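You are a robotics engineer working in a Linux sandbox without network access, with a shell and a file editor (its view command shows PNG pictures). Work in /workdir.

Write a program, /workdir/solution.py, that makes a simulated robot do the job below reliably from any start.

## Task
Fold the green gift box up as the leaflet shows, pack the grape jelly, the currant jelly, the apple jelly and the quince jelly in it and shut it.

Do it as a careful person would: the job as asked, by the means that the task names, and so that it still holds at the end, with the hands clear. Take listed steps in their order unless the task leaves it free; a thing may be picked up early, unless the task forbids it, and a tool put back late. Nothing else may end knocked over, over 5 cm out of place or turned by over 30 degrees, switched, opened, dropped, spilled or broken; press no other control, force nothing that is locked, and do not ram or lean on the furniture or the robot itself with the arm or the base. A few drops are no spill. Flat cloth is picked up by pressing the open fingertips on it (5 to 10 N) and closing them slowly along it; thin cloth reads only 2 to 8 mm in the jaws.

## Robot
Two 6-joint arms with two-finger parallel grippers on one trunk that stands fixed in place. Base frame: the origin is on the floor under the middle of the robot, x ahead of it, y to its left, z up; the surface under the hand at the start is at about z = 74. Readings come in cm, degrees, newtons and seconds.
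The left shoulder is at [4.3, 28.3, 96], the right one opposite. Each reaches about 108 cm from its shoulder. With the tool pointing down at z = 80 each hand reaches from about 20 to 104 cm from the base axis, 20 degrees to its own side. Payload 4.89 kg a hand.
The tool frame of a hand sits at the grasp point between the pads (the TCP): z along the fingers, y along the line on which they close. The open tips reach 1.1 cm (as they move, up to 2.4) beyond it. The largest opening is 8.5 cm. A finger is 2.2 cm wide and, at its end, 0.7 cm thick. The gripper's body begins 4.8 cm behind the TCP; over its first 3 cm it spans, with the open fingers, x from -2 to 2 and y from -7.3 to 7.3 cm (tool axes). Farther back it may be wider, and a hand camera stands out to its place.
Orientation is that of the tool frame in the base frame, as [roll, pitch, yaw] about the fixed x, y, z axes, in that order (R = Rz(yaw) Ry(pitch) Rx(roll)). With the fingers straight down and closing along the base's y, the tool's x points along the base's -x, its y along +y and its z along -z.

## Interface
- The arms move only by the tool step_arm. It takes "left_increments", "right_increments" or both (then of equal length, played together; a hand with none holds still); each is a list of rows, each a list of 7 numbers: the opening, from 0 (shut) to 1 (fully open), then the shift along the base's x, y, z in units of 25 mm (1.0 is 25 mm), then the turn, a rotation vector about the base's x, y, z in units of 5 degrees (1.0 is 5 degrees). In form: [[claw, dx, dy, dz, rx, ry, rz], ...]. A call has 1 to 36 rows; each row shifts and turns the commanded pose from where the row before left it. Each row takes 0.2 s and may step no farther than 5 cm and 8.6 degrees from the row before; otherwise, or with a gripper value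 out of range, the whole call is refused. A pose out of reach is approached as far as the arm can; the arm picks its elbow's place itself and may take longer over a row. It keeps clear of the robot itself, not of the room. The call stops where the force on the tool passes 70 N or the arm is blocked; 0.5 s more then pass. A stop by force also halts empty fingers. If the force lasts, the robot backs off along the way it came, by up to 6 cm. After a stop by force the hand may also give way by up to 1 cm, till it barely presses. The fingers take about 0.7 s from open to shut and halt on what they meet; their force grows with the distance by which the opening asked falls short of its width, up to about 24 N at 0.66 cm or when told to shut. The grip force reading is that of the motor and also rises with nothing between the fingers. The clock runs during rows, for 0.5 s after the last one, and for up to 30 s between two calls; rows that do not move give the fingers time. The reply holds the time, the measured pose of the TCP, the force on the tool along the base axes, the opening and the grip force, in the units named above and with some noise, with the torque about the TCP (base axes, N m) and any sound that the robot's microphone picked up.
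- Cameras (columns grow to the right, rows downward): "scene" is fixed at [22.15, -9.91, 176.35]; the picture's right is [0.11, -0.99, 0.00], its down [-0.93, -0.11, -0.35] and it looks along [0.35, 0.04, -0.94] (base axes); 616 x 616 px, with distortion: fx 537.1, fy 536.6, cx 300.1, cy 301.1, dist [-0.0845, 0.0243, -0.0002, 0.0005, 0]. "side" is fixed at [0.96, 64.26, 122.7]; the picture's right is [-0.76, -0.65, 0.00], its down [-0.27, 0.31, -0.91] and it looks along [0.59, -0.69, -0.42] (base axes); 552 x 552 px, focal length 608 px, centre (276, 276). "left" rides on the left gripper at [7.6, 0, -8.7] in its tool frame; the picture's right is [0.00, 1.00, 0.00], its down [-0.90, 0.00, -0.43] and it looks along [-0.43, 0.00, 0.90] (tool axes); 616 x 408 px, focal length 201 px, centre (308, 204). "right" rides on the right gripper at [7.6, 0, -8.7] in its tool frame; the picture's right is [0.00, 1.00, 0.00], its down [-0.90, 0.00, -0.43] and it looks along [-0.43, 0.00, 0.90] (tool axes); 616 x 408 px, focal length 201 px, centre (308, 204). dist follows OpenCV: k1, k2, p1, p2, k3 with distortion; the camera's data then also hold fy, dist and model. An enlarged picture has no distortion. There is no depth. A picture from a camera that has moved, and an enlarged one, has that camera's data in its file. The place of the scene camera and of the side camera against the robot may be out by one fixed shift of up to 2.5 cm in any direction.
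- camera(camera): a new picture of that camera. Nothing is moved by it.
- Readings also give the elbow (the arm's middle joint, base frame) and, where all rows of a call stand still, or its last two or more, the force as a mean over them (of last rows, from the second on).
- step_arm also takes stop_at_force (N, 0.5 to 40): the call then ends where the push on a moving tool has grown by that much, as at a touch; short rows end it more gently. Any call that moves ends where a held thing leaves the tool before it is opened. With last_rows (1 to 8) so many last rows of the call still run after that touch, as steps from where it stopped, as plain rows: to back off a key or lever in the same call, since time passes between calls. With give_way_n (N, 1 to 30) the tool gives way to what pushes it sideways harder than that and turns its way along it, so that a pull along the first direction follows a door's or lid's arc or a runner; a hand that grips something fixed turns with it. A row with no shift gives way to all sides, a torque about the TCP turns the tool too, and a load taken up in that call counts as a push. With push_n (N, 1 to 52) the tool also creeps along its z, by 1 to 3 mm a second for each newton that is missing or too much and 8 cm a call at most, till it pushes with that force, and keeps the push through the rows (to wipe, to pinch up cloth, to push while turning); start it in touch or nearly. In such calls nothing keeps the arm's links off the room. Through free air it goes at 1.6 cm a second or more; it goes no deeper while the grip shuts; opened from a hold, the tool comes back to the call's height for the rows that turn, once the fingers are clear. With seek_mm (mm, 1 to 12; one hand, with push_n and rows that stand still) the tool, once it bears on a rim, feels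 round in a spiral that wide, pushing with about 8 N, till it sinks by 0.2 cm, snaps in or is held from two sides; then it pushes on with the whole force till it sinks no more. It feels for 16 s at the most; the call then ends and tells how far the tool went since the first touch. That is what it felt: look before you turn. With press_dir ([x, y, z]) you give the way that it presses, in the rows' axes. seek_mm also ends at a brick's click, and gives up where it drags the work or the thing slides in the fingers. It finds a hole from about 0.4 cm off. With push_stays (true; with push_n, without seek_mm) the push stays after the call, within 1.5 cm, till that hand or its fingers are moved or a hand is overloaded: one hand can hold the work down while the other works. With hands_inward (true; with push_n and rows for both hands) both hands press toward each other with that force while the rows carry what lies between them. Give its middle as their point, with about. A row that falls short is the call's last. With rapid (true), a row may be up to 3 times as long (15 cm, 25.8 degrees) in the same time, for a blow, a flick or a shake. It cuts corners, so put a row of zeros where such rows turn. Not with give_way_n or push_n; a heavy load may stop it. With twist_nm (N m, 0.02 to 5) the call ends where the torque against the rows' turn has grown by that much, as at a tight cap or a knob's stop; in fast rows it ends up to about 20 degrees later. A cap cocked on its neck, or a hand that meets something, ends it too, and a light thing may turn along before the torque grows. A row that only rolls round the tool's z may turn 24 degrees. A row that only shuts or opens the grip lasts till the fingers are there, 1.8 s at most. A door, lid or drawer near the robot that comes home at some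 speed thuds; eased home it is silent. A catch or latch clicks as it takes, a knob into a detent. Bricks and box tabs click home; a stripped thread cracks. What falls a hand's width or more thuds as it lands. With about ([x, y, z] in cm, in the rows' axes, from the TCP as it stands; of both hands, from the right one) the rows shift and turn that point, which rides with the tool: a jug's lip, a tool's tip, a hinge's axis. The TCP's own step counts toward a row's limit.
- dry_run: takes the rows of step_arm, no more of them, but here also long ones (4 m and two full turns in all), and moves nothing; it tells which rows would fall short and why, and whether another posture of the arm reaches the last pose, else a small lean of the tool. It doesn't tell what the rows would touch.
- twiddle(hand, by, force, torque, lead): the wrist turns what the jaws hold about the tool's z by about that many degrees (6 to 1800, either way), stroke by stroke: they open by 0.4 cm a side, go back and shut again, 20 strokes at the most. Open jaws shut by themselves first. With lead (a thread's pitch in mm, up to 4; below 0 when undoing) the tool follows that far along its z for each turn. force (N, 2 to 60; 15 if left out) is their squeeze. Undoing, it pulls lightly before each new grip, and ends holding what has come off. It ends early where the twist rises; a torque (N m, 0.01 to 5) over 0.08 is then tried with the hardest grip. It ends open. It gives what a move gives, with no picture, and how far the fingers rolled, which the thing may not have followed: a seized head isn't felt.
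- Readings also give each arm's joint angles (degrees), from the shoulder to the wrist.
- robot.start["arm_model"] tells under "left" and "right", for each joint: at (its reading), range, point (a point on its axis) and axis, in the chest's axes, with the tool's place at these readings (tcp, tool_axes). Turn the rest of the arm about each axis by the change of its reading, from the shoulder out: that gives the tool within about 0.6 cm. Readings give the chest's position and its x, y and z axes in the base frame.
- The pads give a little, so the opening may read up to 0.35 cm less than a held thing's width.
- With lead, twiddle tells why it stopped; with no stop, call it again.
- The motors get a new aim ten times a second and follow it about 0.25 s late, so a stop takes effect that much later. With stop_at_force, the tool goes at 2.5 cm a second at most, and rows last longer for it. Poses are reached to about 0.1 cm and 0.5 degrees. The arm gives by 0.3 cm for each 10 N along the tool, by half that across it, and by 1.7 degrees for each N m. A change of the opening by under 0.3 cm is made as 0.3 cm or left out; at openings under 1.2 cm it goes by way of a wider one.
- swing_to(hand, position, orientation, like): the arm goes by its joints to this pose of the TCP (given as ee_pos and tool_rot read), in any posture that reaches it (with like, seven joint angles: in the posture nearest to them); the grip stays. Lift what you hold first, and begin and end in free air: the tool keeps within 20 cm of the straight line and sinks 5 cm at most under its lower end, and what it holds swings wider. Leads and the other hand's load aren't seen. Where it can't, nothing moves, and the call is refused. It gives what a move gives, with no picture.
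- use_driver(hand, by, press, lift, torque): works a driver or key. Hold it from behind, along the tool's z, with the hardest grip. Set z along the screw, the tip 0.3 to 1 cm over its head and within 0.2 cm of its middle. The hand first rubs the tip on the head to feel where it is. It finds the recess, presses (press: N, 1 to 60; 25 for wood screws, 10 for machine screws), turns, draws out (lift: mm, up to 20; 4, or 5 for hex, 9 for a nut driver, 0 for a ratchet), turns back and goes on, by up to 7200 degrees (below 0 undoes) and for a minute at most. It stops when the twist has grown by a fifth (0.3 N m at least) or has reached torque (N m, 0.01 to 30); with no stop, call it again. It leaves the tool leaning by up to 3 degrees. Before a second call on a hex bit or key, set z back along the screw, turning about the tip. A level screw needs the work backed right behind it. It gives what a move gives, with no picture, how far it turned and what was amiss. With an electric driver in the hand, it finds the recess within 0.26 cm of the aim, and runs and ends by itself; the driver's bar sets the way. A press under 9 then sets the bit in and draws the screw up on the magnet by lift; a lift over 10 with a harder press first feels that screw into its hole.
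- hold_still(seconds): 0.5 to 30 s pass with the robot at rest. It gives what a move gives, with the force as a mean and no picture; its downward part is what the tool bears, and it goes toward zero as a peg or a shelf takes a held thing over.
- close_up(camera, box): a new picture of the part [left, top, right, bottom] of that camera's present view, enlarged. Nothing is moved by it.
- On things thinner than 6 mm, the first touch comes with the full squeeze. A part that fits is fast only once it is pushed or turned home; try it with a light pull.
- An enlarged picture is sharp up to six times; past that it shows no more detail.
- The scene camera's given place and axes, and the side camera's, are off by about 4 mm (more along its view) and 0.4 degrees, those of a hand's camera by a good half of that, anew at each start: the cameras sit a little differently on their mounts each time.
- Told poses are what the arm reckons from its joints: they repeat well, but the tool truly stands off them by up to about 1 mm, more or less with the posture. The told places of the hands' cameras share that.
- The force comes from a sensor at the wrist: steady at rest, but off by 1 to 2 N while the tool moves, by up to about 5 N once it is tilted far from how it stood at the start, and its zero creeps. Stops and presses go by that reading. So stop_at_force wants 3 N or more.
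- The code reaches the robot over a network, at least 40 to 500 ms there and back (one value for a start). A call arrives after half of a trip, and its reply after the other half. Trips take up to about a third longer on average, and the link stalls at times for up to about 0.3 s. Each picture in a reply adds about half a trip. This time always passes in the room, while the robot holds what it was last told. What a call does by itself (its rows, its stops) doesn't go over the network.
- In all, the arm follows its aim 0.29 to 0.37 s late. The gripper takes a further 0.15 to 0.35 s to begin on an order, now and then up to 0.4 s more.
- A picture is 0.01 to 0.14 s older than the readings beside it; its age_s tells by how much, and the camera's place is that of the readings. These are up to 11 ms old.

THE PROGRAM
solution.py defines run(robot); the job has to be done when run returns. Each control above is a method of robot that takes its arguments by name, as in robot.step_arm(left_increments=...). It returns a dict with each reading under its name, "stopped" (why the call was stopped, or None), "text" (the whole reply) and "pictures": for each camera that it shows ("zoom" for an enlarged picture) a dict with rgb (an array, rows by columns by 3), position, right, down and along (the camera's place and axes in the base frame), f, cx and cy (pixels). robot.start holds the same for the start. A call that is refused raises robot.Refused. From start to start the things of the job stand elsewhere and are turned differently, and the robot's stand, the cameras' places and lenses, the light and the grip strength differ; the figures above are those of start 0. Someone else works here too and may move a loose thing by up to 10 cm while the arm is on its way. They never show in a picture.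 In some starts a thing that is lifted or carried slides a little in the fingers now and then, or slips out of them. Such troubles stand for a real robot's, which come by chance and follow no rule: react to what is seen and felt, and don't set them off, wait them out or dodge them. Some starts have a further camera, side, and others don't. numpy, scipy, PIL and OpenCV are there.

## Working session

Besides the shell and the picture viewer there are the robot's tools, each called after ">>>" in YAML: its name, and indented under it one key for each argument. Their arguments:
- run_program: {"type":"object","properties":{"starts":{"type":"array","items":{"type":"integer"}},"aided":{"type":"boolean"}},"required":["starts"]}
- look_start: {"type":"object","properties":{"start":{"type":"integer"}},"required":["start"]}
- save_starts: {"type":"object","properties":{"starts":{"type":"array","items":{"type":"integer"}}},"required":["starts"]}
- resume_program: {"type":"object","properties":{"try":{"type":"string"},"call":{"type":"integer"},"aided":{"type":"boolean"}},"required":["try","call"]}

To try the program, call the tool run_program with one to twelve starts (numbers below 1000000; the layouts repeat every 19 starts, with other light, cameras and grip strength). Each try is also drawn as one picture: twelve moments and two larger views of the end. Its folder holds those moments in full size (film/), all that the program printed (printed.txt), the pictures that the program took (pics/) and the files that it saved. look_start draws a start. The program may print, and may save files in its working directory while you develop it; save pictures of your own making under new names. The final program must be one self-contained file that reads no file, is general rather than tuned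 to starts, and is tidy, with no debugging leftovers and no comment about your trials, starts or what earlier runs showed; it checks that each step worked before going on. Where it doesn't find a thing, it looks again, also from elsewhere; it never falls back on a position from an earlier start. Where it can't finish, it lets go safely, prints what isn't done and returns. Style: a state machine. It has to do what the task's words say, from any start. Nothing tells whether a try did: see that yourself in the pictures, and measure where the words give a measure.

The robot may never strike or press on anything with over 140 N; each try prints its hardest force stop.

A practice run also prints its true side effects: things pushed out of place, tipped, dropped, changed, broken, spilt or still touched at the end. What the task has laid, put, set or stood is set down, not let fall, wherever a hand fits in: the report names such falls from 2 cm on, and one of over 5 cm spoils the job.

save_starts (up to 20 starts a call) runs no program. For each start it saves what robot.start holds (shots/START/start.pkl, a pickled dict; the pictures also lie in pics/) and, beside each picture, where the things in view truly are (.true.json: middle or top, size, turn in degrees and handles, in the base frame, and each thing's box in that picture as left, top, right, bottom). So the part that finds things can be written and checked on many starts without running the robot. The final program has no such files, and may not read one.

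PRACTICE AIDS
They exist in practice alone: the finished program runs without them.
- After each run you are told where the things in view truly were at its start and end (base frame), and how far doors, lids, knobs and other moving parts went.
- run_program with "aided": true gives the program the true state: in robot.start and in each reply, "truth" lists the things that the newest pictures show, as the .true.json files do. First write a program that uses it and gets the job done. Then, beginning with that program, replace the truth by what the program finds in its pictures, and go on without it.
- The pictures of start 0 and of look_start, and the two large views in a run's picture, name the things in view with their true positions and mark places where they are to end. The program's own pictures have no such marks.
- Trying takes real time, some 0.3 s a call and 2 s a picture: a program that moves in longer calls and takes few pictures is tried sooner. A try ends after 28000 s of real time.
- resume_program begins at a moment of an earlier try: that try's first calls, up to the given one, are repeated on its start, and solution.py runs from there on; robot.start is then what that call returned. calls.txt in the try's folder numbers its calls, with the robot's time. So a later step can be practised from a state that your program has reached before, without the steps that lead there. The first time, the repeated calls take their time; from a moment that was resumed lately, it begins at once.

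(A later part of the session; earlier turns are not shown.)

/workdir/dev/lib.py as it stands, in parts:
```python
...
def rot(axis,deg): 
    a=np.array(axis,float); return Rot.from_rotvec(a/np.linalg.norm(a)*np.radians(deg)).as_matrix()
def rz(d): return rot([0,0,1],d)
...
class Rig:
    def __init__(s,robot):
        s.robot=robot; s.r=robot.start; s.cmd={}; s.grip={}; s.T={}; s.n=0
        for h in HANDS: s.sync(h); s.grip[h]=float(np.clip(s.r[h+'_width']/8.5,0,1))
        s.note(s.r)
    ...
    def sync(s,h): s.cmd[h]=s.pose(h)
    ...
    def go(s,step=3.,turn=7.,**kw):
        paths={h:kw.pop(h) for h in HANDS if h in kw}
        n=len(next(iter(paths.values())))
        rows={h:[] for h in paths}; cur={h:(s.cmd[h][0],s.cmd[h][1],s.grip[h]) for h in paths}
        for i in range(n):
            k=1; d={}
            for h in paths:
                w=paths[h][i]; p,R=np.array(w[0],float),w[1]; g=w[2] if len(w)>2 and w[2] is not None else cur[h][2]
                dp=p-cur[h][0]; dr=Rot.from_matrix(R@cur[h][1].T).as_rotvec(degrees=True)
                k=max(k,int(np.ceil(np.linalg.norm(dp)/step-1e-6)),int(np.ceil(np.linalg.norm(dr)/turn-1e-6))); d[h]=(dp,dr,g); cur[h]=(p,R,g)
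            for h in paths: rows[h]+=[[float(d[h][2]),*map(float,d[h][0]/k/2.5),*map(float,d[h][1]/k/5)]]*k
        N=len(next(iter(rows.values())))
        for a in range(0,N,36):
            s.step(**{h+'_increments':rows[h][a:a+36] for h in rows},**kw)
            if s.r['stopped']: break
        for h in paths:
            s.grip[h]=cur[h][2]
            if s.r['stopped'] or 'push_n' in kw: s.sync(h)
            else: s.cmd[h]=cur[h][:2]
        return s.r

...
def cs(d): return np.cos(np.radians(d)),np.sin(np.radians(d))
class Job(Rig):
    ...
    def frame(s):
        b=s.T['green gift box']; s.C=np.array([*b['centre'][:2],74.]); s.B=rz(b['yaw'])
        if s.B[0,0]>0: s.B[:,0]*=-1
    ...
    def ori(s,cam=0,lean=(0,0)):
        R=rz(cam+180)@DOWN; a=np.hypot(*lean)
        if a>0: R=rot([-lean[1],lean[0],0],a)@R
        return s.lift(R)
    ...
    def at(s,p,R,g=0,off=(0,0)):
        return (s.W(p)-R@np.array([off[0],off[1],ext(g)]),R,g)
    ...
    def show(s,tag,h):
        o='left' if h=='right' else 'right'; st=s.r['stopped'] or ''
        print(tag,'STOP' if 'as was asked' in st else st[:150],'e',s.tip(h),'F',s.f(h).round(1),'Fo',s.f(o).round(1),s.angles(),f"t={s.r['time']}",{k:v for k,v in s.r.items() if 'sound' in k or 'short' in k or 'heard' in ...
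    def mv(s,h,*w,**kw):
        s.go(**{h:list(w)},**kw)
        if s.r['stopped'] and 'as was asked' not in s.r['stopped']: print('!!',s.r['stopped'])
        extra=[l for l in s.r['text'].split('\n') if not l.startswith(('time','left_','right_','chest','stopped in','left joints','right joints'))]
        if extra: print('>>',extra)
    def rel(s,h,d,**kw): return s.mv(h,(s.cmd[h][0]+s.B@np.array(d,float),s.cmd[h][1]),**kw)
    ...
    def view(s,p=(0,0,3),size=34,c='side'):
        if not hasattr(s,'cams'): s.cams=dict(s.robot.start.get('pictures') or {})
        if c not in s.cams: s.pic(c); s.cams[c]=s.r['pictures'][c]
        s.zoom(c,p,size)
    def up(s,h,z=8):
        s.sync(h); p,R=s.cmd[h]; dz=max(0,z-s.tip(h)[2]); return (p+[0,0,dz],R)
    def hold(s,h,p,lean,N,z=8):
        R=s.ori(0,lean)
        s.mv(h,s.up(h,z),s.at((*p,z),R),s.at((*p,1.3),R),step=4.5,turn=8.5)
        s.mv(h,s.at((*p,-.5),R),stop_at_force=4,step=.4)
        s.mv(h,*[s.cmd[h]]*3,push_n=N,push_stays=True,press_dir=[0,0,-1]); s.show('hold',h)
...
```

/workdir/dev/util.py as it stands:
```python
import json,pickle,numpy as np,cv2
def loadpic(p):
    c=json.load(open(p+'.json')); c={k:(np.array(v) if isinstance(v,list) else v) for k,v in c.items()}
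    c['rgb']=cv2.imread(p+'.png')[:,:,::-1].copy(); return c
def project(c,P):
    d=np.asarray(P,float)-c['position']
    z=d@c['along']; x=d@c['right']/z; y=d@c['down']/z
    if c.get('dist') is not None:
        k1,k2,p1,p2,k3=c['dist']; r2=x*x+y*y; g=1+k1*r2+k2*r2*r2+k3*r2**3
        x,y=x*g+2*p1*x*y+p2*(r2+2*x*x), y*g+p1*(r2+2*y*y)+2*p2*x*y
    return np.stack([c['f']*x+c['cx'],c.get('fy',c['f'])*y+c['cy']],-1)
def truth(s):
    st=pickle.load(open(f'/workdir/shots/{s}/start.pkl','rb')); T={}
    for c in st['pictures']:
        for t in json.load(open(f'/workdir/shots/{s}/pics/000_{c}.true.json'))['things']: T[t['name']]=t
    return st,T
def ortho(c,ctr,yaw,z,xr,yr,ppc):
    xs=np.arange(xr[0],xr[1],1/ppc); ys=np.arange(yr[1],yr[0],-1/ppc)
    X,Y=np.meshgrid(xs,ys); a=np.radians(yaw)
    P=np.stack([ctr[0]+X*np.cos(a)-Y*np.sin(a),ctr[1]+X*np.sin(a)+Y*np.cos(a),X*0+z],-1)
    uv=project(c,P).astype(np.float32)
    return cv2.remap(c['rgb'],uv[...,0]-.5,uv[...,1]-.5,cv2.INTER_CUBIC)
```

View /workdir/start0/pics/000_scene.png

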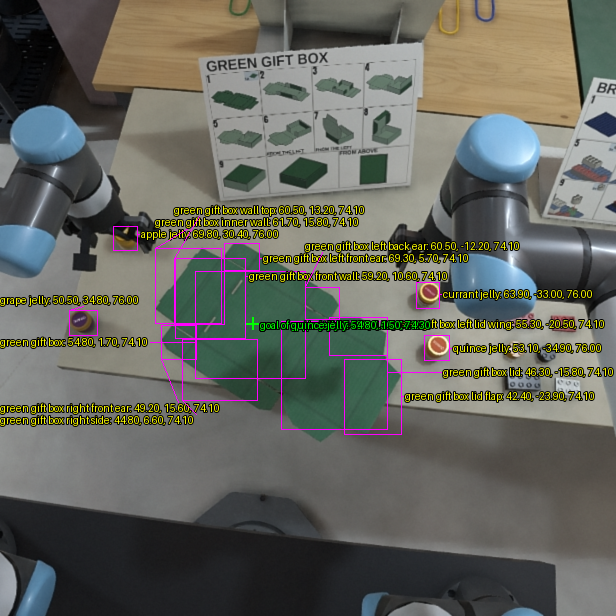

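```bash
cd /workdir; ls . dev runs/013_start9 runs/013_start9/* shots/0/pics; cat runs/010_start9/printed.txt | cut -c1-200 | head -50
```

```text
runs/013_start9/calls.txt
runs/013_start9/film.png
runs/013_start9/printed.txt
runs/013_start9/solution.py

.:
all.png
dev
pics
runs
shots
solution.py
start0

dev:
e1.py
e2.py
e3.py
e4.py
e5.py
e6.py
e7.py
e8.py
e9.py
last.sh
lib.py
o.png
util.py

runs/013_start9:
calls.txt
film
film.png
pics
printed.txt
solution.py

runs/013_start9/film:
00_0s.png
01_10s.png
02_24s.png
03_38s.png
04_50s.png
05_67s.png
06_73s.png
07_88s.png
08_104s.png
09_118s.png
10_133s.png
11_143s.png

runs/013_start9/pics:
000_left.json
000_left.png
000_right.json
000_right.png
000_scene.json
000_scene.png
000_side.json
000_side.png
036_zoom.json
036_zoom.png
067_zoom.json
067_zoom.png

shots/0/pics:
000_left.json
000_left.png
000_left.true.json
000_right.json
000_right.png
000_right.true.json
000_scene.json
000_scene.png
000_scene.true.json
000_side.json
000_side.png
000_side.true.json
push  e [-3.04  2.05  0.77] F [ 7.1 -1.  35.1] Fo [-0.6 -1.2  0.1]  | [74.7, -4.5, 74.1] -177.0 t0 t=7.2 
touch e [15.6  -0.99 -0.  ] F [-0.4  0.2  1.9] rad -0.4 tan -1.9 ang 0.0 [74.7, -4.5, 74.1] H [-3.09  2.04  0.75] [ 8.4 -0.8 45.6]
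in e [14.78 -0.98 -0.01] F [10.9 -0.9  3.7] rad 10.9 tan -3.7 ang -0.0 [74.8, -4.5, 74.1] H [-3.1   2.05  0.75] [ 6.6 -2.  45.9]
in e [14.74 -0.98 -0.01] F [16.1 -1.9  4.8] rad 16.1 tan -4.8 ang -0.0 [74.8, -4.5, 74.1] H [-3.1   2.05  0.75] [ 5.8 -2.8 46.9]
in e [14.71 -0.99  0.01] F [16.4 -1.8  4.8] rad 16.4 tan -4.8 ang -0.0 [74.8, -4.5, 74.1] H [-3.11  2.06  0.75] [ 5.5 -3.1 47.6]
in e [14.67 -1.    0.01] F [16.3 -2.   4.6] rad 16.3 tan -4.6 ang -0.0 [74.9, -4.5, 74.1] H [-3.14  2.07  0.75] [ 5.8 -0.7 47.2]
up e [14.54 -1.02  0.65] F [14.7 -0.7 -1. ] rad 14.4 tan 2.8 ang 7.2 [74.9, -4.5, 74.1] H [-3.21  2.08  0.73] [ 4.8 -1.3 47.6]
up e [14.28 -1.02  1.65] F [15.8 -2.3  0.8] rad 15.2 tan 4.3 ang 18.7 [75.0, -4.5, 74.1] H [-3.24  2.08  0.73] [ 4.4 -0.7 47.4]
up e [13.4  -0.98  3.23] F [15.2 -2.5  6.8] rad 16.1 tan 4.0 ang 38.2 [75.0, -4.6, 74.1] H [-3.25  2.09  0.73] [ 4.8 -0.5 46.7]
up e [12.53 -0.94  4.09] F [11.8  0.9  9.1] rad 14.4 tan 3.6 ang 51.8 [75.1, -4.6, 74.1] H [-3.26  2.09  0.73] [ 4.7 -0.7 46.8]
up e [11.15 -0.95  4.84] F [10.9 -1.3 20.1] rad 22.6 tan 3.4 ang 70.0 [75.1, -4.6, 74.1] H [-3.25  2.09  0.73] [ 4.8 -0.9 46. ]
up e [ 9.48 -0.92  5.16] F [ 3.8 -2.3 23.7] rad 23.8 tan 3.3 ang 88.8 [75.1, -4.6, 74.1] H [-3.26  2.08  0.73] [ 5.1 -0.8 46.1]
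back e [12.6  -0.94  3.98] F [ 9.5  0.8 10.5] rad 14.1 tan 0.5 ang 50.1 [75.1, -4.6, 74.1] H [-3.26  2.08  0.73] [ 5.5 -1.1 46.3]
up e [ 8.53 -0.88  5.1 ] F [-0.6 -1.3 23.7] rad 23.5 tan 3.3 ang 99.4 [75.1, -4.6, 74.1] H [-3.25  2.08  0.73] [ 5.5 -0.8 46.6]
back e [12.3  -0.93  4.19] F [ 6.8  0.8 11.9] rad 13.6 tan -1.4 ang 54.4 [75.1, -4.6, 74.1] H [-3.26  2.08  0.73] [ 5.5 -0.7 46.6]
up e [ 7.31 -0.9   4.78] F [-6.3  2.7 22.9] rad 23.5 tan 3.3 ang 113.4 [75.1, -4.6, 74.1] H [-3.25  2.08  0.73] [ 6.  -0.8 46.8]
back e [12.29 -0.94  4.21] F [ 7.6  0.8 10.9] rad 13.3 tan -0.2 ang 54.4 [75.1, -4.6, 74.1] H [-3.26  2.08  0.73] [ 5.8 -1.1 46.3]
up e [ 6.97 -1.05  3.05] F [ 1.5 -0.6  2.4] rad 0.8 tan 2.7 ang 131.2 [75.1, -4.6, 74.1] H [-3.27  2.08  0.73] [ 5.9 -1.  46.2]
back e [12.06 -1.05  3.79] F [-0.5 -0.8  0.4] rad 0.1 tan -0.7 ang 65.5 [75.1, -4.6, 74.1] H [-3.27  2.07  0.72] [ 6.3 -0.6 47.2]
wait e [12.12 -1.08  3.76] F [-0.4 -0.4  0. ] rad -0.2 tan -0.4 ang 65.5 [75.1, -4.6, 74.1] H [-3.28  2.07  0.72] [ 5.7 -0.6 46.8]
```

```bash
cd /workdir; cat > dev/tab.py <<'E'
import sys; sys.path.insert(0,'dev')
from util import *
names=set()
for s in range(19):
    st,T=truth(s); b=T['green gift box']
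    names|=set(T)
    print(s,b['centre'][:2],b['yaw'],[ (n[0],*np.round(T[n+' jelly']['centre'][:2]).astype(int).tolist()) for n in('grape','apple','currant','quince') if n+' jelly' in T], list(st['pictures']), np.round(st['chest position'],1).tolist(), np.round(st['left_ee_pos']).tolist(),np.round(st['right_ee_pos']).tolist())
print(names)
st,T=truth(9)
for k in T: 
    if 'box' not in k: print(T[k])
print(T['green gift box'])
E
python3 dev/tab.py | cut -c1-330
```

```text
0 [54.8, 1.7] 154.0 [('g', 50, 35), ('a', 70, 30), ('c', 64, -33), ('q', 53, -35)] ['scene', 'right', 'left', 'side'] [-0.0, 0.0, 96.0] [59.0, 22.0, 98.0] [57.0, -28.0, 105.0]
1 [81.8, -10.3] 33.0 [('g', 85, 23), ('a', 71, 27), ('c', 64, -42), ('q', 81, -38)] ['scene', 'right', 'left', 'side'] [-0.0, 0.0, 96.0] [64.0, 16.0, 102.0] [65.0, -34.0, 100.0]
2 [78.5, 3.1] 167.0 [('g', 78, 29), ('a', 64, 27), ('c', 76, -34), ('q', 86, -32)] ['scene', 'right', 'left', 'side'] [0.0, 0.0, 96.0] [55.0, 25.0, 107.0] [63.0, -30.0, 103.0]
3 [74.0, 2.8] 161.0 [('g', 62, 32), ('a', 80, 31), ('c', 60, -33), ('q', 78, -28)] ['scene', 'right', 'left', 'side'] [0.0, 0.0, 96.0] [61.0, 32.0, 108.0] [54.0, -16.0, 100.0]
4 [69.5, -13.5] -11.0 [('g', 62, 17), ('a', 80, 22), ('c', 76, -47), ('q', 85, -35)] ['scene', 'right', 'left', 'side'] [-0.0, 0.0, 96.0] [55.0, 10.0, 97.0] [54.0, -34.0, 106.0]
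5 [66.6, 6.7] 168.0 [('g', 78, 27), ('a', 54, 32), ('c', 76, -39), ('q', 80, -25)] ['scene', 'right', 'left', 'side'] [-0.0, 0.0, 96.0] [56.0, 27.0, 101.0] [54.0, -16.0, 104.0]
6 [63.9, 1.7] -169.0 [('g', 60, 32), ('a', 83, 32), ('c', 55, -32), ('q', 78, -35)] ['scene', 'right', 'left', 'side'] [0.0, 0.0, 96.0] [61.0, 31.0, 98.0] [63.0, -22.0, 104.0]
7 [80.3, -7.1] 178.0 [('g', 76, 21), ('a', 77, 28), ('c', 98, -38), ('q', 71, -43)] ['scene', 'right', 'left', 'side'] [-0.0, -0.0, 96.0] [52.0, 20.0, 103.0] [70.0, -38.0, 104.0]
8 [68.6, 10.6] 157.0 [('g', 70, 34), ('a', 87, 27), ('c', 69, -35), ('q', 76, -31)] ['scene', 'right', 'left', 'side'] [-0.0, 0.0, 96.0] [69.0, 35.0, 104.0] [70.0, -25.0, 103.0]
9 [74.7, -4.5] -177.0 [('g', 65, 17), ('a', 79, 20), ('c', 87, -45), ('q', 82, -38)] ['scene', 'right', 'left', 'side'] [0.0, -0.0, 96.0] [65.0, 16.0, 102.0] [68.0, -40.0, 103.0]
10 [68.7, 1.5] 148.0 [('g', 58, 20), ('a', 75, 28), ('c', 58, -41), ('q', 92, -28)] ['scene', 'right', 'left', 'side'] [-0.0, 0.0, 96.0] [51.0, 24.0, 108.0] [56.0, -27.0, 104.0]
11 [69.6, 3.4] -156.0 [('g', 84, 20), ('a', 87, 30), ('c', 67, -33), ('q', 87, -39)] ['scene', 'right', 'left', 'side'] [0.0, 0.0, 96.0] [62.0, 19.0, 99.0] [62.0, -30.0, 101.0]
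12 [74.2, -6.1] 8.0 [('g', 81, 26), ('a', 89, 23), ('c', 68, -37), ('q', 87, -46)] ['scene', 'right', 'left', 'side'] [-0.0, 0.0, 96.0] [53.0, 17.0, 106.0] [54.0, -34.0, 102.0]
13 [73.9, 6.4] 164.0 [('g', 79, 41), ('a', 84, 40), ('c', 94, -15), ('q', 85, -22)] ['scene', 'right', 'left', 'side'] [-0.0, 0.0, 96.0] [57.0, 26.0, 101.0] [65.0, -22.0, 103.0]
14 [67.3, 1.4] -150.0 [('g', 54, 31), ('a', 71, 36), ('c', 57, -18), ('q', 74, -29)] ['scene', 'right', 'left', 'side'] [0.0, -0.0, 96.0] [57.0, 26.0, 98.0] [55.0, -24.0, 99.0]
15 [65.7, -13.9] 24.0 [('g', 58, 29), ('a', 72, 28), ('c', 76, -45), ('q', 68, -38)] ['scene', 'right', 'left', 'side'] [-0.0, 0.0, 96.0] [55.0, 9.0, 105.0] [49.0, -33.0, 107.0]
16 [69.9, 5.2] -149.0 [('g', 63, 26), ('a', 72, 31), ('c', 69, -34), ('q', 92, -27)] ['scene', 'right', 'left', 'side'] [0.0, 0.0, 96.0] [56.0, 26.0, 98.0] [55.0, -23.0, 108.0]
17 [65.4, -2.4] 35.0 [('g', 57, 30), ('a', 76, 30), ('c', 86, -38), ('q', 66, -38)] ['scene', 'right', 'left', 'side'] [-0.0, -0.0, 96.0] [67.0, 25.0, 105.0] [51.0, -23.0, 105.0]
18 [72.9, -10.2] 48.0 [('g', 57, 24), ('a', 75, 18), ('c', 58, -42), ('q', 88, -52)] ['scene', 'right', 'left', 'side'] [0.0, 0.0, 96.0] [63.0, 10.0, 103.0] [64.0, -36.0, 102.0]
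{'green gift box inner wall', 'apple jelly', 'green gift box right back ear', 'green gift box inside', 'green gift box lid', 'green gift box left back ear', 'black round brick', 'green gift box front wall', 'green gift box back wall', 'green gift box', 'grape jelly', 'green gift box right front ear', 'yellow round brick', 'curra
{'name': 'grape jelly', 'centre': [65.4, 17.2, 76.0], 'size': [4.1, 4.1, 4.0], 'yaw': 47.0, 'tilt': 0, 'foot_top_z': [74.0, 78.0], 'box': [54, 320, 80, 349]}
{'name': 'currant jelly', 'centre': [86.6, -45.1, 76.0], 'size': [4.1, 4.1, 4.0], 'yaw': -155.0, 'tilt': 0, 'foot_top_z': [74.0, 78.0], 'box': [448, 358, 480, 395]}
{'name': 'apple jelly', 'centre': [78.8, 20.2, 76.0], 'size': [4.1, 4.1, 4.0], 'yaw': 85.0, 'tilt': 0, 'foot_top_z': [74.0, 78.0], 'box': [107, 303, 130, 328]}
{'name': 'quince jelly', 'centre': [82.4, -37.7, 76.0], 'size': [4.1, 4.1, 4.0], 'yaw': 5.0, 'tilt': 0, 'foot_top_z': [74.0, 78.0], 'box': [387, 356, 418, 392]}
{'name': 'yellow round brick', 'centre': [64.5, -60.7, 75.2], 'size': [3.2, 3.2, 2.3], 'yaw': -86.0, 'tilt': 0, 'foot_top_z': [74.0, 76.3], 'box': [528, 470, 552, 510]}
{'name': 'green gift box', 'centre': [74.7, -4.5, 74.1], 'size': [17.3, 14.8, 0.3], 'yaw': -177.0, 'tilt': 0, 'foot_top_z': [74.0, 74.3], 'box': [124, 334, 262, 380]}
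```

```bash
cd /workdir; cat > dev/mosaic.py <<'E'
import sys; sys.path.insert(0,'dev')
from util import *
ims=[]
for s in range(19):
    c=loadpic(f'shots/{s}/pics/000_scene')
    o=ortho(c,(0,0),-90,74,(-60,60),(35,115),3.2).copy()
    cv2.putText(o,str(s),(3,18),0,.6,(255,255,0),2)
    for x in (45,65,85,105): cv2.line(o,(0,int((115-x)*3.2)),(8,int((115-x)*3.2)),(255,0,0),1)
    ims.append(o)
ims.append(ims[0]*0)
cv2.imwrite('dev/o.png',np.vstack([np.hstack(ims[i:i+4]) for i in range(0,20,4)])[:,:,::-1])
E
python3 dev/mosaic.py
```

```text
(no output)
```

View /workdir/dev/o.png

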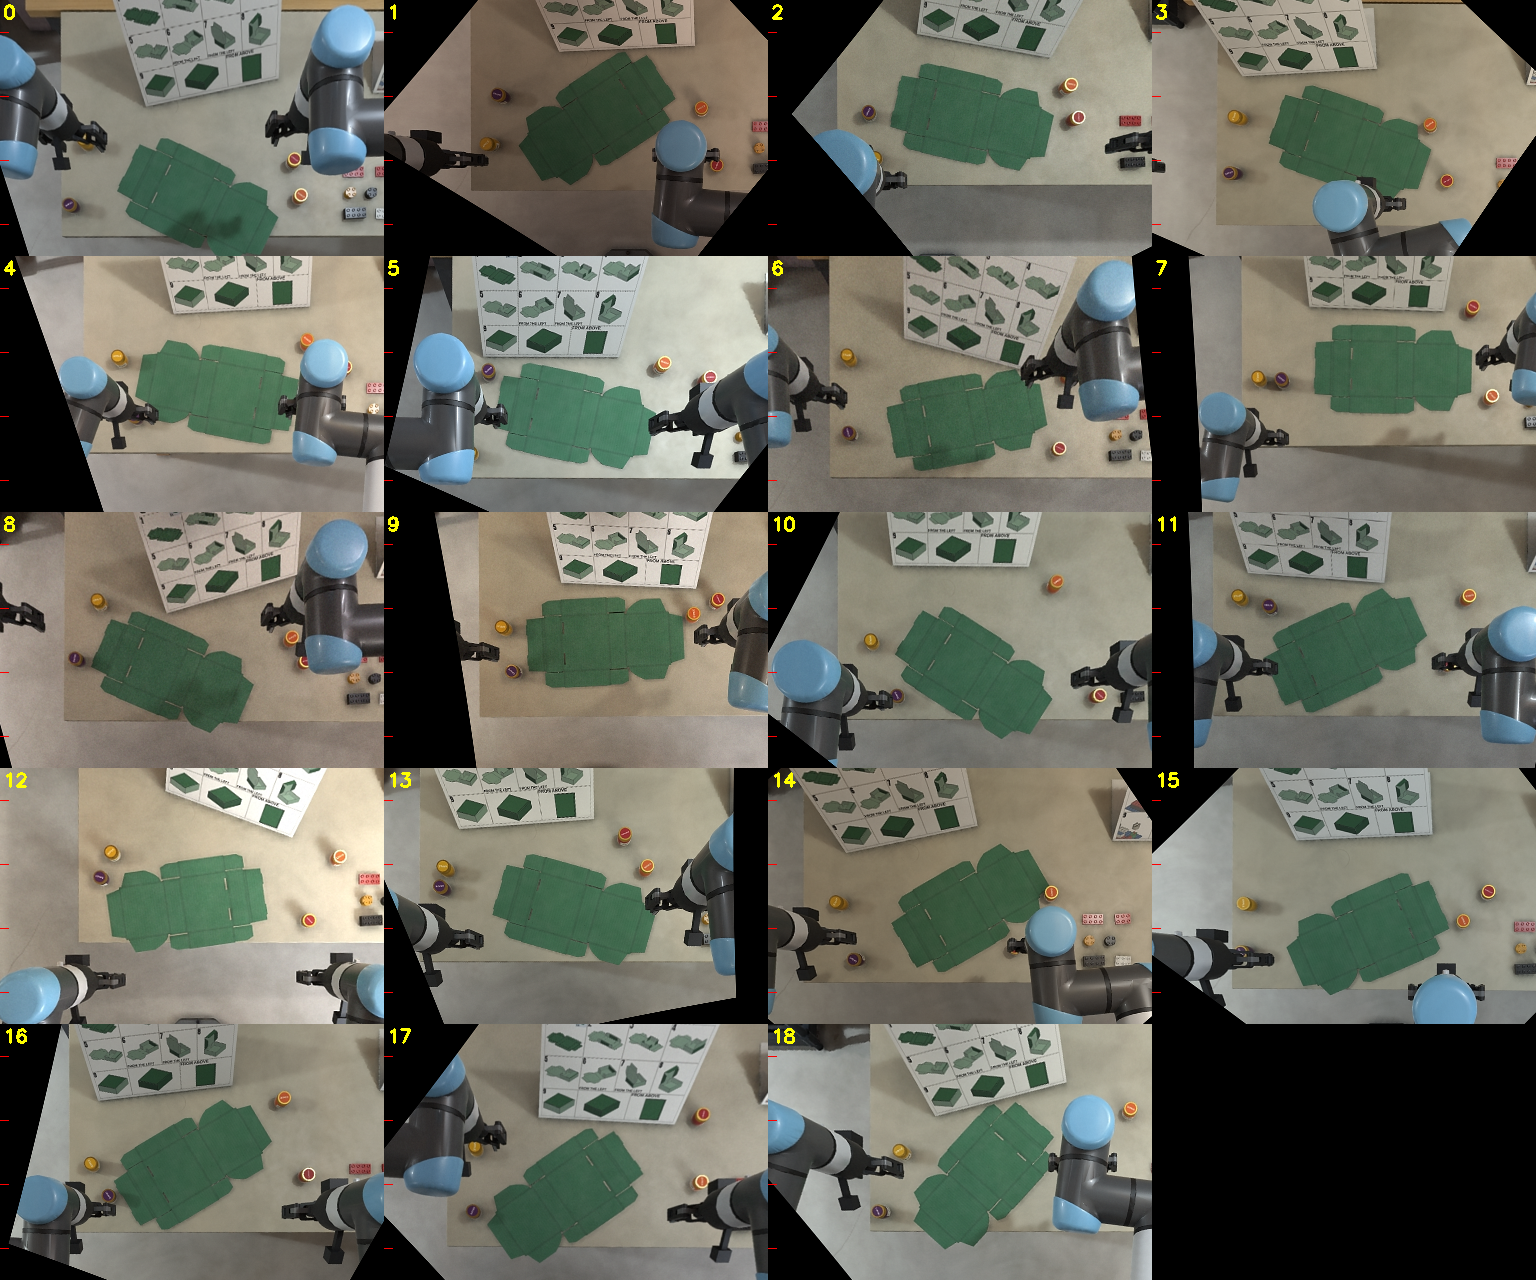

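```bash
cd /workdir; python3 -c "
import pickle,json
for s in (9,0):
    st=pickle.load(open(f'shots/{s}/start.pkl','rb'))
    m=st['arm_model']
    for h in ('left','right'):
        print(s,h); 
        x=m[h]
        if isinstance(x,dict):
            for k,v in x.items():
                if isinstance(v,list) and isinstance(v[0],dict):
                    for j in v: print('  ',j)
                else: print('  ',k,v)
        else: print(x)
    print(st['left_joint angles'],st['left_elbow'],st['left_ee_pos'],st['left_tool_rot'])
    break
"; cat runs/013_start9/calls.txt | sed -n 18,24p | cut -c1-250
```

```text
9 left
   at [11.61, 21.04, 0.0, 82.52, 103.58, 89.99, 11.61]
   range [[-170.0, 170.0], [-95.0, 112.0], [0.0, 0.0], [2.0, 164.0], [-66.0, 273.0], [-170.0, 170.0], [-175.0, 175.0]]
   point [[6.0, 42.0, 0.0], [3.22, 28.48, 0.0], [3.22, 28.48, 0.0], [20.8, 38.24, 39.67], [58.13, 30.57, 30.48], [55.57, 18.13, 30.48], [65.37, 16.11, 20.48]]
   axis [[0.0, 0.0, -1.0], [0.2013, 0.9795, 0.0], [0.0, 0.0, 0.0], [0.2013, 0.9795, 0.0], [-0.2013, -0.9795, 0.0], [0.9795, -0.2013, 0.0004], [-0.0003, 0.0003, 1.0]]
   slides [False, False, False, False, False, False, False]
   tcp [65.38, 16.11, 6.27]
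   tool_axes [[-1.0, 0.0001, -0.0003], [0.0001, 1.0, -0.0003], [0.0003, -0.0003, -1.0]]
9 right
   at [-10.36, 17.75, 0.0, 86.06, 103.79, 90.02, -10.38]
   range [[-170.0, 170.0], [-95.0, 112.0], [0.0, 0.0], [2.0, 164.0], [-66.0, 273.0], [-170.0, 170.0], [-175.0, 175.0]]
   point [[6.0, -42.0, 0.0], [8.48, -28.43, 0.0], [8.48, -28.43, 0.0], [18.87, -43.64, 40.48], [56.32, -50.49, 31.12], [58.6, -37.99, 31.12], [68.43, -39.79, 21.12]]
   axis [[0.0, 0.0, 1.0], [0.1798, 0.9837, 0.0], [0.0, 0.0, 0.0], [0.1798, 0.9837, 0.0], [-0.1798, -0.9837, 0.0], [-0.9837, 0.1798, 0.0003], [-0.0004, -0.0003, -1.0]]
   slides [False, False, False, False, False, False, False]
   tcp [68.43, -39.8, 6.91]
   tool_axes [[-1.0, -0.0003, 0.0004], [-0.0003, 1.0, -0.0003], [-0.0004, -0.0003, -1.0]]
[11.6, 21.0, 0.0, 82.5, 103.6, 90.0, 11.6] [20.81, 38.2, 135.68] [65.36, 16.12, 102.28] [-180.0, 0.0, 180.0]
18 45.1 s step_arm
19 46.6 s step_arm
20 48.1 s step_arm
21 49.6 s step_arm
22 53.3 s step_arm
23 57.8 s step_arm
24 66.5 s hold_still
```

View /workdir/runs/013_start9/film/04_50s.png

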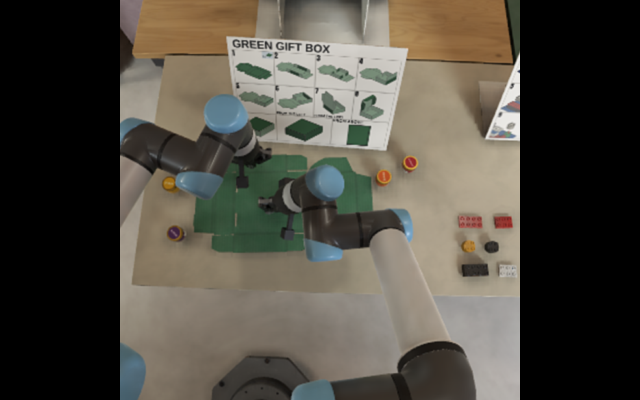

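```bash
cd /workdir
python3 - <<'E'
s=open('/workdir/dev/lib.py').read()
i=s.index('    def hold(s,h,p,lean,N,z=8):')
s=s[:i]
s=s.replace("s.T={}; s.n=0","s.T={}; s.n=0; s.holding=set()")
s=s.replace("""        n=len(next(iter(paths.values())))
""","""        n=len(next(iter(paths.values())))
        still=[h for h in s.holding if h not in paths]
        for h in still: paths[h]=[s.cmd[h]]*n
""")
s=s.replace("""            if s.r['stopped']: break
""","""            if 'out of reach' in s.r['text'] and not s.r['stopped']: s.r['stopped']='out of reach'
            if s.r['stopped']: break
""")
s=s.replace("if s.r['stopped'] or 'push_n' in kw: s.sync(h)","if h in still: pass\n            elif s.r['stopped'] or 'push_n' in kw: s.sync(h)")
s+='''    def other(s,h): return 'left' if h=='right' else 'right'
    def dwell(s,h,t): s.mv(h,*[s.cmd[h]]*int(t/.2))
    def land(s,h,p,R,g=0,z=8,top=.27):
        s.holding.discard(h)
        s.mv(h,s.up(h,z),s.at((*p,z),R,g),s.at((*p,top+1.0),R,g),step=4.5,turn=8.5)
        s.mv(h,s.at((*p,top-.8),R,g),stop_at_force=4,step=.35)
    def press(s,h,N):
        for i in range(3):
            d=N-s.f(h)[2]
            if abs(d)<.12*N+1: break
            s.rel(h,(0,0,-d/36),step=.5)
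        s.holding.add(h); s.show('press',h)
    def drag(s,h,centre,yaw):
        R=s.ori(90); s.land(h,(0,0),R,.9); s.press(h,15)
        p,R=s.cmd[h]; dy=(yaw-s.T['green gift box']['yaw']+90)%180-90
        s.mv(h,(np.array([*centre,p[2]]),rz(dy)@R),step=1.5,turn=4)
        s.holding.discard(h); s.mv(h,s.up(h,8)); s.view(); s.frame(); s.show('dragged',h)
    def lift_edge(s,h,edge,push,hinge,axis,angles,R,N=22,lead=1.1,holdN=50):
        """edge: point on the card's edge; push: unit direction into the card; hinge, axis: the crease"""
        edge=np.array([*edge,0.]); push=np.array([*push,0.]); hinge=np.array([*hinge,.135]); axis=np.array([*axis,0.])
        o=s.other(h)
        s.land(h,(edge-push*(lead+.7))[:2],R,0,top=0); s.show('table',h)
        s.press(o,holdN)
        s.rel(h,push*1.1,step=.3); s.show('in',h)
        for i in range(3):
            f=-s.f(h)@push
            if f>N-3: break
            s.rel(h,push*(N-f)/30,step=.2); s.show('in',h)
        p0=s.cmd[h][0].copy(); c=edge+push*(-s.f(h)@push)/30
        for part in angles:
            s.mv(h,*[(p0+s.B@(hinge+rot(axis,a)@(c-hinge)-c),R) for a in part]); s.show('arc',h)
    def fold_over(s,h,hinge,out,length,top,R,r=3.8,dwell=7,z=8,lead=1.1):
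        hinge=np.array([*hinge,0.]); o=np.array([*out,0.]); Z=np.array([0,0,1.])
        P=lambda d,z:s.at(hinge+o*(d+lead)+Z*z,R)
        Q=lambda a:P(r*cs(a)[0]+.14*cs(a)[1],.14+r*cs(a)[1]-.14*cs(a)[0])
        s.mv(h,P(0,length+1.2),P(length+.5,length+1.2),P(length+.5,length*.4),P(length*.7,length*.4),*[Q(a) for a in np.linspace(65,top,9)],step=2); s.show('over',h)
        s.dwell(h,dwell)
        s.mv(h,Q(top-15),Q(top-30),P(0,length+1),P(0,z),step=2); s.show('done',h); s.frame()
    def ear(s,h,sx,sy,top=142,dwell=7):
        R=s.ori(0)
        def P(a,z=1.4,r=4.0):
            c,n=cs(a); d=np.array([-sx*n,sy*c]); m=np.array([sx*c,sy*n])
            k=.14+1.1*abs(m[0])+1.25*abs(m[1])
            return s.at((*(np.array([sx*8.65,sy*7.06])+r*d+k*m),z),R)
        s.mv(h,s.up(h),P(-32,8),P(-32),*[P(a) for a in np.linspace(-20,top,14)],step=4,turn=8.5); s.show('ear',h)
        s.dwell(h,dwell)
        s.mv(h,P(top-12),P(top-25,3),P(top-35,6.5),P(top-35,8)); s.show('done',h); s.frame()
    def sides(s):
        for sx in (1,-1):
            s.land(s.L,(-3*sx,1.5),s.ori(-90,(0,30)),.7)
            R=s.ori(0)
            s.lift_edge(s.F,(13.78*sx,-1),(-sx,0),(8.65*sx,0),(0,-sx),[(3,6,10),(14,19,25),(32,40,48,57,66,75,85,95)],R)
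            s.frame()
            s.fold_over(s.F,(8.65*sx,-3),(sx,0),5.13,135,R)
    def ears(s):
        s.mv(s.F,s.up(s.F),s.at((0,-12,9),s.ori()),step=4.5)
        s.land(s.L,(0,3),s.ori(-90,(0,30)),.7); s.press(s.L,20)
        for sx in (-1,1): s.ear(s.F,sx,-1)
        s.holding.clear()
        s.mv(s.L,s.up(s.L),s.at((0,14,9),s.ori()),step=4.5)
        s.land(s.F,(0,-2),s.ori(90,(0,-30)),.7); s.press(s.F,20)
        for sx in (-1,1): s.ear(s.L,sx,1)
'''
open('/workdir/dev/lib.py','w').write(s)
E
cat > dev/e10.py <<'E'
def run(robot):
    g=Job(robot)
    g.drag(g.F,(67,-2),180)
    g.mv(g.F,g.at((8,-12,9),g.ori()),step=4.5,turn=8.5)
    g.sides(); g.view(); g.show('sides',g.F)
    g.ears(); g.view(); g.show('ears',g.F)
E
cat dev/lib.py dev/e10.py > solution.py
```

```text
(no output)
```

>>> run_program:
  starts: [9]
  aided: true

```text
start 9: the program ran to its end; ended at 179 s after 69 calls; force stops 3, the hardest at 102 N; side effects: jelly box is still touched; picture: runs/014_start9/film.png
truly, at the start (base frame, cm): green gift box middle [74.7, -4.5, 74.1], turned -177.0 degrees; grape jelly middle [65.4, 17.2, 76.0], turned 47.0 degrees; green gift box inside top [74.7, -4.7, 74.3], turned -177.0 degrees; currant jelly middle [86.6, -45.1, 76.0], turned -155.0 degrees; apple jelly middle [78.8, 20.2, 76.0], turned 85.0 degrees; quince jelly middle [82.4, -37.7, 76.0], turned 5.0 degrees; green gift box inner wall middle [74.0, 11.2, 74.1], turned to -0.0 degrees (shut 90.0, open 0.0); green gift box right front ear middle [63.1, 5.0, 74.1], turned to -0.0 degrees (shut 90.0, open 0.0); green gift box wall top middle [74.2, 8.3, 74.1], turned to -0.0 degrees (shut 90.0, open 0.0); green gift box lid flap middle [76.0, -32.9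, 74.1], turned to 0.0 degrees (shut 90.0, open 0.0); green gift box front wall middle [74.3, 5.4, 74.1], turned to -0.0 degrees (shut 90.0, open 0.0); green gift box right lid wing middle [65.5, -24.7, 74.1], turned to 0.0 degrees (shut 90.0, open 0.0); green gift box lid middle [75.6, -23.9, 74.1], turned to 0.0 degrees (shut 90.0, open 0.0); yellow round brick middle [64.5, -60.7, 75.2], turned -86.0 degrees; green gift box right side middle [63.5, -5.0, 74.1], turned to -0.0 degrees (shut 90.0, open 0.0); green gift box left front ear middle [85.5, 6.0, 74.1], turned to -0.0 degrees (shut 90.0, open 0.0)
truly, at the end (base frame, cm): green gift box middle [73.3, -4.1, 74.1], turned -178.0 degrees; grape jelly middle [65.4, 17.4, 76.0], turned 46.0 degrees; green gift box inside top [73.3, -4.3, 74.3], turned -178.0 degrees; currant jelly middle [86.6, -45.1, 76.0], turned -155.0 degrees; apple jelly middle [78.8, 20.2, 76.0], turned 85.0 degrees; quince jelly middle [82.4, -37.7, 76.0], turned 5.0 degrees; green gift box right back ear middle [66.9, -11.9, 77.4], turned to 79.5 degrees (shut 90.0, open 0.0); green gift box front wall middle [73.0, 5.9, 74.1], turned to -0.0 degrees (shut 90.0, open 0.0); green gift box right front ear middle [66.5, 3.2, 77.4], turned to 80.0 degrees (shut 90.0, open 0.0); green gift box right side middle [64.0, -4.4, 76.6], turned to 74.0 degrees (shut 90.0, open 0.0); green gift box wall top middle [72.9, 8.8, 74.2], turned to 0.1 degrees (shut 90.0, open 0.0); green gift box back wall middle [73.7, -14.1, 74.1], turned to 0.0 degrees (shut 90.0, open 0.0); green gift box left side middle [84.5, -3.7, 74.2], turned to 0.1 degrees (shut 90.0, open 0.0); green gift box inner wall middle [72.8, 11.6, 74.2], turned to 0.0 degrees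 (shut 90.0, open 0.0); green gift box left front ear middle [84.2, 6.3, 74.2], turned to 0.1 degrees (shut 90.0, open 0.0); green gift box lid middle [74.0, -23.5, 74.1], turned to -0.0 degrees (shut 90.0, open 0.0)
truly, parts that move: green gift box inner wall turns from 90 (shut) to 0 (open) degrees: -0 at the start, -0 to -0 on the way, 0 at the end; green gift box right front ear turns from 90 (shut) to 0 (open) degrees: -0 at the start, -0.1 to 136 on the way, 80 at the end; green gift box wall top turns from 90 (shut) to 0 (open) degrees: -0 at the start, -0 to 0.1 on the way, 0.1 at the end; green gift box lid flap turns from 90 (shut) to 0 (open) degrees: 0 at the start, 0 to 0 on the way, 0 at the end; green gift box front wall turns from 90 (shut) to 0 (open) degrees: -0 at the start, -0 to 0.2 on the way, -0 at the end; green gift box right lid wing turns from 90 (shut) to 0 (open) degrees: 0 at the start, 0 to 0 on the way, 0 at the end; green gift box lid turns from 90 (shut) to 0 (open) degrees: 0 at the start, 0 to 0 on the way, -0 at the end; green gift box right side turns from 90 (shut) to 0 (open) degrees: -0 at the start, -0 to 133.4 on the way, 74 at the end
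e [-2.21 -2.54  7.44] F [ 4.1 -0.8 -3.1] Fo [-1.3 -2.3  8.8] Rs=78 | [73.2, -4.0, 74.2] -178.0 t0 t=94.8 
>> ['stops so far: 3, the hardest at 102 N']
>> ['stops so far: 3, the hardest at 102 N']
>> ['stops so far: 3, the hardest at 102 N']
>> ['stops so far: 3, the hardest at 102 N']
>> ['stops so far: 3, the hardest at 102 N']
>> ['stops so far: 3, the hardest at 102 N']
press  e [-0.31  3.02  0.75] F [ 5.8 -0.3 18.9] Fo [-0.7  0.4  0.4] Rs=78 | [73.2, -4.0, 74.1] -178.0 t0 t=105.6 
>> ['stops so far: 3, the hardest at 102 N']
ear  e [-4.77 -5.01  1.36] F [-0.  -0.3  0.8] Fo [ 5.4 -0.3 18.6] Rs=78 | [73.2, -4.0, 74.1] -178.0 t0 t=110.7 
>> ['stops so far: 3, the hardest at 102 N']
>> ['stops so far: 3, the hardest at 102 N']
done  e [-4.36 -7.53  8.04] F [-0.1  0.2  0.4] Fo [ 4.5 -0.3 18.2] Rs=78 | [73.2, -4.0, 74.1] -178.0 t0 t=120.5 
>> ['stops so far: 3, the hardest at 102 N']
ear  e [ 4.76 -4.93  1.34] F [-0.3 -1.4  0.9] Fo [ 3.2  0.8 18.3] Rs=80 Rfe=136 | [73.4, -4.1, 74.1] -178.0 t0 t=125.8 
>> ['stops so far: 3, the hardest at 102 N']
>> ['stops so far: 3, the hardest at 102 N']
done  e [ 4.4  -7.45  7.89] F [-0.1 -0.2  0. ] Fo [ 3.7  0.8 17.8] Rs=74 Rfe=80 | [73.4, -4.1, 74.1] -178.0 t0 t=135.6 
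>> ['stops so far: 3, the hardest at 102 N']
>> ['stops so far: 3, the hardest at 102 N']
>> ['stops so far: 3, the hardest at 102 N']
>> ['stops so far: 3, the hardest at 102 N']
>> ['stops so far: 3, the hardest at 102 N']
>> ['stops so far: 3, the hardest at 102 N']
press  e [-0.07 -1.92  0.78] F [ 1.4 -1.6 17.8] Fo [-0.  -0.1 -0.4] Rs=74 Rfe=80 | [73.3, -4.1, 74.1] -178.0 t0 t=148.7 
>> ['stops so far: 3, the hardest at 102 N']
ear  e [-4.8   5.03  1.43] F [-0.3 -0.1 -0.8] Fo [ 2.2 -1.3 18.2] Rs=74 Rfe=80 | [73.3, -4.1, 74.1] -178.0 t0 t=153.8 
>> ['stops so far: 3, the hardest at 102 N']
>> ['stops so far: 3, the hardest at 102 N']
done  e [-4.33  7.45  8.04] F [ 0.2 -0.6 -0.3] Fo [ 1.9 -1.3 17.7] Rs=74 Rfe=80 | [73.3, -4.1, 74.1] -178.0 t0 t=163.6 
>> ['stops so far: 3, the hardest at 102 N']
ear  e [4.79 5.02 1.33] F [-0.4  0.7 -0.2] Fo [ 1.9 -0.9 17.8] Rs=81 Rfe=80 Rbe=135 | [73.3, -4.1, 74.1] -178.0 t0 t=168.9 
>> ['stops so far: 3, the hardest at 102 N']
>> ['stops so far: 3, the hardest at 102 N']
done  e [4.39 7.51 7.98] F [-0.1 -0.3 -0.4] Fo [ 1.7 -1.4 18.1] Rs=74 Rfe=80 Rbe=80 | [73.3, -4.1, 74.1] -178.0 t0 t=178.6 
ears  e [-0.17 -1.92  0.78] F [ 1.7 -1.4 18.1] Fo [-0.1 -0.3 -0.4] Rs=74 Rfe=80 Rbe=80 | [73.3, -4.1, 74.1] -178.0 t0 t=178.6
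```

```bash
cd /workdir; grep -v 'stops so far' runs/014_start9/printed.txt | head -34 | cut -c1-260; sed -i "s/'stopped in',/'stopped in','stops so far',/" dev/lib.py; sed -n 1,12p runs/014_start9/calls.txt
```

```text
press  e [-0.09 -0.05  0.23] F [ 0.7 -2.3 12.9] Fo [-0.1 -0.3  0.3]  | [74.7, -4.5, 74.1] -177.0 t0 t=9.0 
!! stopped in row 3 (left hand): the held thing left the tool; the commanded pose is now the measured one
dragged  e [ 1.41 -0.67  5.39] F [-0.6 -0.4  0. ] Fo [-0.3  0.   0.1]  | [68.4, -2.6, 74.2] -176.0 t0 t=12.3 
table STOP e [15.64 -0.97 -0.01] F [-0.3 -0.4  1. ] Fo [2.2 0.  0.3]  | [68.4, -2.6, 74.1] -176.0 t0 t=24.9 
press  e [-3.03  1.45  0.71] F [ 8.1  0.2 44.6] Fo [-0.1 -0.5  0.4]  | [68.4, -2.6, 74.1] -176.0 t0 t=29.6 
in  e [14.81 -1.01 -0.  ] F [5.5 0.2 1.6] Fo [ 7.6  0.3 44.4]  | [68.4, -2.6, 74.1] -176.0 t0 t=31.2 
in  e [14.64 -1.03  0.04] F [15.6 -2.9  3.3] Fo [ 5.4  0.2 43.5]  | [68.6, -2.7, 74.1] -177.0 t0 t=32.7 
in  e [14.49 -1.05  0.03] F [15.9 -2.1  3.1] Fo [ 4.4  0.2 42.9]  | [68.8, -2.7, 74.1] -177.0 t0 t=34.0 
in  e [14.21 -1.01  0.03] F [16.  -1.3  2.6] Fo [ 2.8  0.9 41.4]  | [69.0, -2.7, 74.1] -177.0 t0 t=35.3 
arc  e [14.13 -1.01  0.67] F [13.6 -0.4 -0.5] Fo [ 2.4  1.1 41.1] Rs=8 | [69.1, -2.7, 74.1] -177.0 t0 t=36.8 
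arc  e [13.83 -1.    1.87] F [14.3 -0.7  0.6] Fo [ 2.3  0.8 40.9] Rs=20 | [69.1, -2.7, 74.1] -177.0 t0 t=38.3 
arc  e [ 8.77 -0.91  5.19] F [ 2.   0.1 10.1] Fo [ 3.1  1.2 41.3] Rs=93 | [69.1, -2.7, 74.1] -177.0 t0 t=40.8 
over  e [ 7.23 -3.01  3.05] F [ 2.4 -0.   1.3] Fo [ 3.   0.8 41.1] Rs=133 | [69.1, -2.7, 74.1] -177.0 t0 t=45.7 
done  e [ 9.68 -3.    8.01] F [0.3 0.1 0.1] Fo [ 3.   0.3 41.8] Rs=78 | [69.1, -2.7, 74.1] -177.0 t0 t=56.5 
!! stopped in row 4 (right hand): the held thing left the tool; the commanded pose is now the measured one
!! stopped in row 5 (left hand): the force on the tool passed its limit at 96 N (the readings are from after the stop) (hand on the other arm); the commanded pose is now the measured one
table STOP e [ 1.37 -1.83  8.25] F [3.1 0.5 0. ] Fo [-2.5 -0.4  1.9] Rs=78 | [69.7, -3.5, 74.1] -177.0 t0 t=65.4 
press  e [0.82 2.01 0.4 ] F [ 2.1 -3.1 41.2] Fo [0.  0.3 0. ] Rs=78 | [69.3, -3.7, 74.1] -176.0 t0 t=70.2 
in  e [ 2.52 -1.91  8.37] F [-0.8 -0.7  0.1] Fo [ 2.5 -3.2 41.5] Rs=78 | [69.3, -3.7, 74.1] -176.0 t0 t=71.9 
in  e [ 3.24 -1.89  8.37] F [-1.5 -0.3  0.4] Fo [ 2.2 -3.  41.3] Rs=78 | [69.3, -3.7, 74.1] -176.0 t0 t=73.6 
in  e [ 3.9  -1.83  8.38] F [-0.4 -0.2 -0.5] Fo [ 2.5 -3.1 41.7] Rs=78 | [69.3, -3.7, 74.1] -176.0 t0 t=75.3 
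in  e [ 4.68 -1.91  8.36] F [-0.5 -0.2  0. ] Fo [ 2.6 -3.3 41.3] Rs=78 | [69.3, -3.7, 74.1] -176.0 t0 t=77.0 
arc  e [ 4.76 -1.95  9.22] F [-0.7 -0.1 -0.6] Fo [ 2.2 -3.1 41.4] Rs=78 | [69.3, -3.7, 74.1] -176.0 t0 t=78.5 
arc  e [ 5.14 -1.88 10.53] F [-0.5 -0.7 -0.1] Fo [ 2.6 -3.  41.6] Rs=78 | [69.3, -3.7, 74.1] -176.0 t0 t=80.0 
arc  e [10.09 -1.93 13.64] F [-1.2 -0.7  0.5] Fo [ 3.  -2.8 41.3] Rs=78 | [69.3, -3.7, 74.1] -176.0 t0 t=82.5 
!! stopped in row 10 (left hand): the force on the tool passed its limit at 102 N (the readings are from after the stop) (hand on the other arm); the commanded pose is now the measured one
over stopped in row 10 (left hand): the force on the tool passed its limit at 102 N (the readings are from after the stop) (hand on the other arm); the com e [-4.09 -2.5   9.73] F [ 0.6 -0.5  0.8] Fo [-1.   1.4  6.1] Rs=78 | [72.6, -3.4, 74.2] -178.0 t0 t=85.2
!! stopped in row 5 (left hand): the force on the tool passed its limit at 82 N (the readings are from after the stop) (hand on the other arm); the commanded pose is now the measured one
done stopped in row 5 (left hand): the force on the tool passed its limit at 82 N (the readings are from after the stop) (hand on the other arm); the comma e [-6.07 -1.9   7.44] F [ 4.  -1.  -3.1] Fo [-1.4 -2.2  8.8] Rs=78 | [73.1, -4.0, 74.1] -178.0 t0 t=94.8
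sides  e [-2.21 -2.54  7.44] F [ 4.1 -0.8 -3.1] Fo [-1.3 -2.3  8.8] Rs=78 | [73.2, -4.0, 74.2] -178.0 t0 t=94.8 
press  e [-0.31  3.02  0.75] F [ 5.8 -0.3 18.9] Fo [-0.7  0.4  0.4] Rs=78 | [73.2, -4.0, 74.1] -178.0 t0 t=105.6 
ear  e [-4.77 -5.01  1.36] F [-0.  -0.3  0.8] Fo [ 5.4 -0.3 18.6] Rs=78 | [73.2, -4.0, 74.1] -178.0 t0 t=110.7 
done  e [-4.36 -7.53  8.04] F [-0.1  0.2  0.4] Fo [ 4.5 -0.3 18.2] Rs=78 | [73.2, -4.0, 74.1] -178.0 t0 t=120.5 
ear  e [ 4.76 -4.93  1.34] F [-0.3 -1.4  0.9] Fo [ 3.2  0.8 18.3] Rs=80 Rfe=136 | [73.4, -4.1, 74.1] -178.0 t0 t=125.8 
1 3.8 s step_arm
2 5.7 s step_arm
3 6.8 s step_arm
4 7.9 s step_arm
5 9.0 s step_arm
6 11.1 s step_arm
7 12.3 s step_arm
8 12.6 s close_up
9 15.8 s step_arm
10 19.5 s step_arm
11 20.9 s step_arm
12 23.0 s step_arm
```

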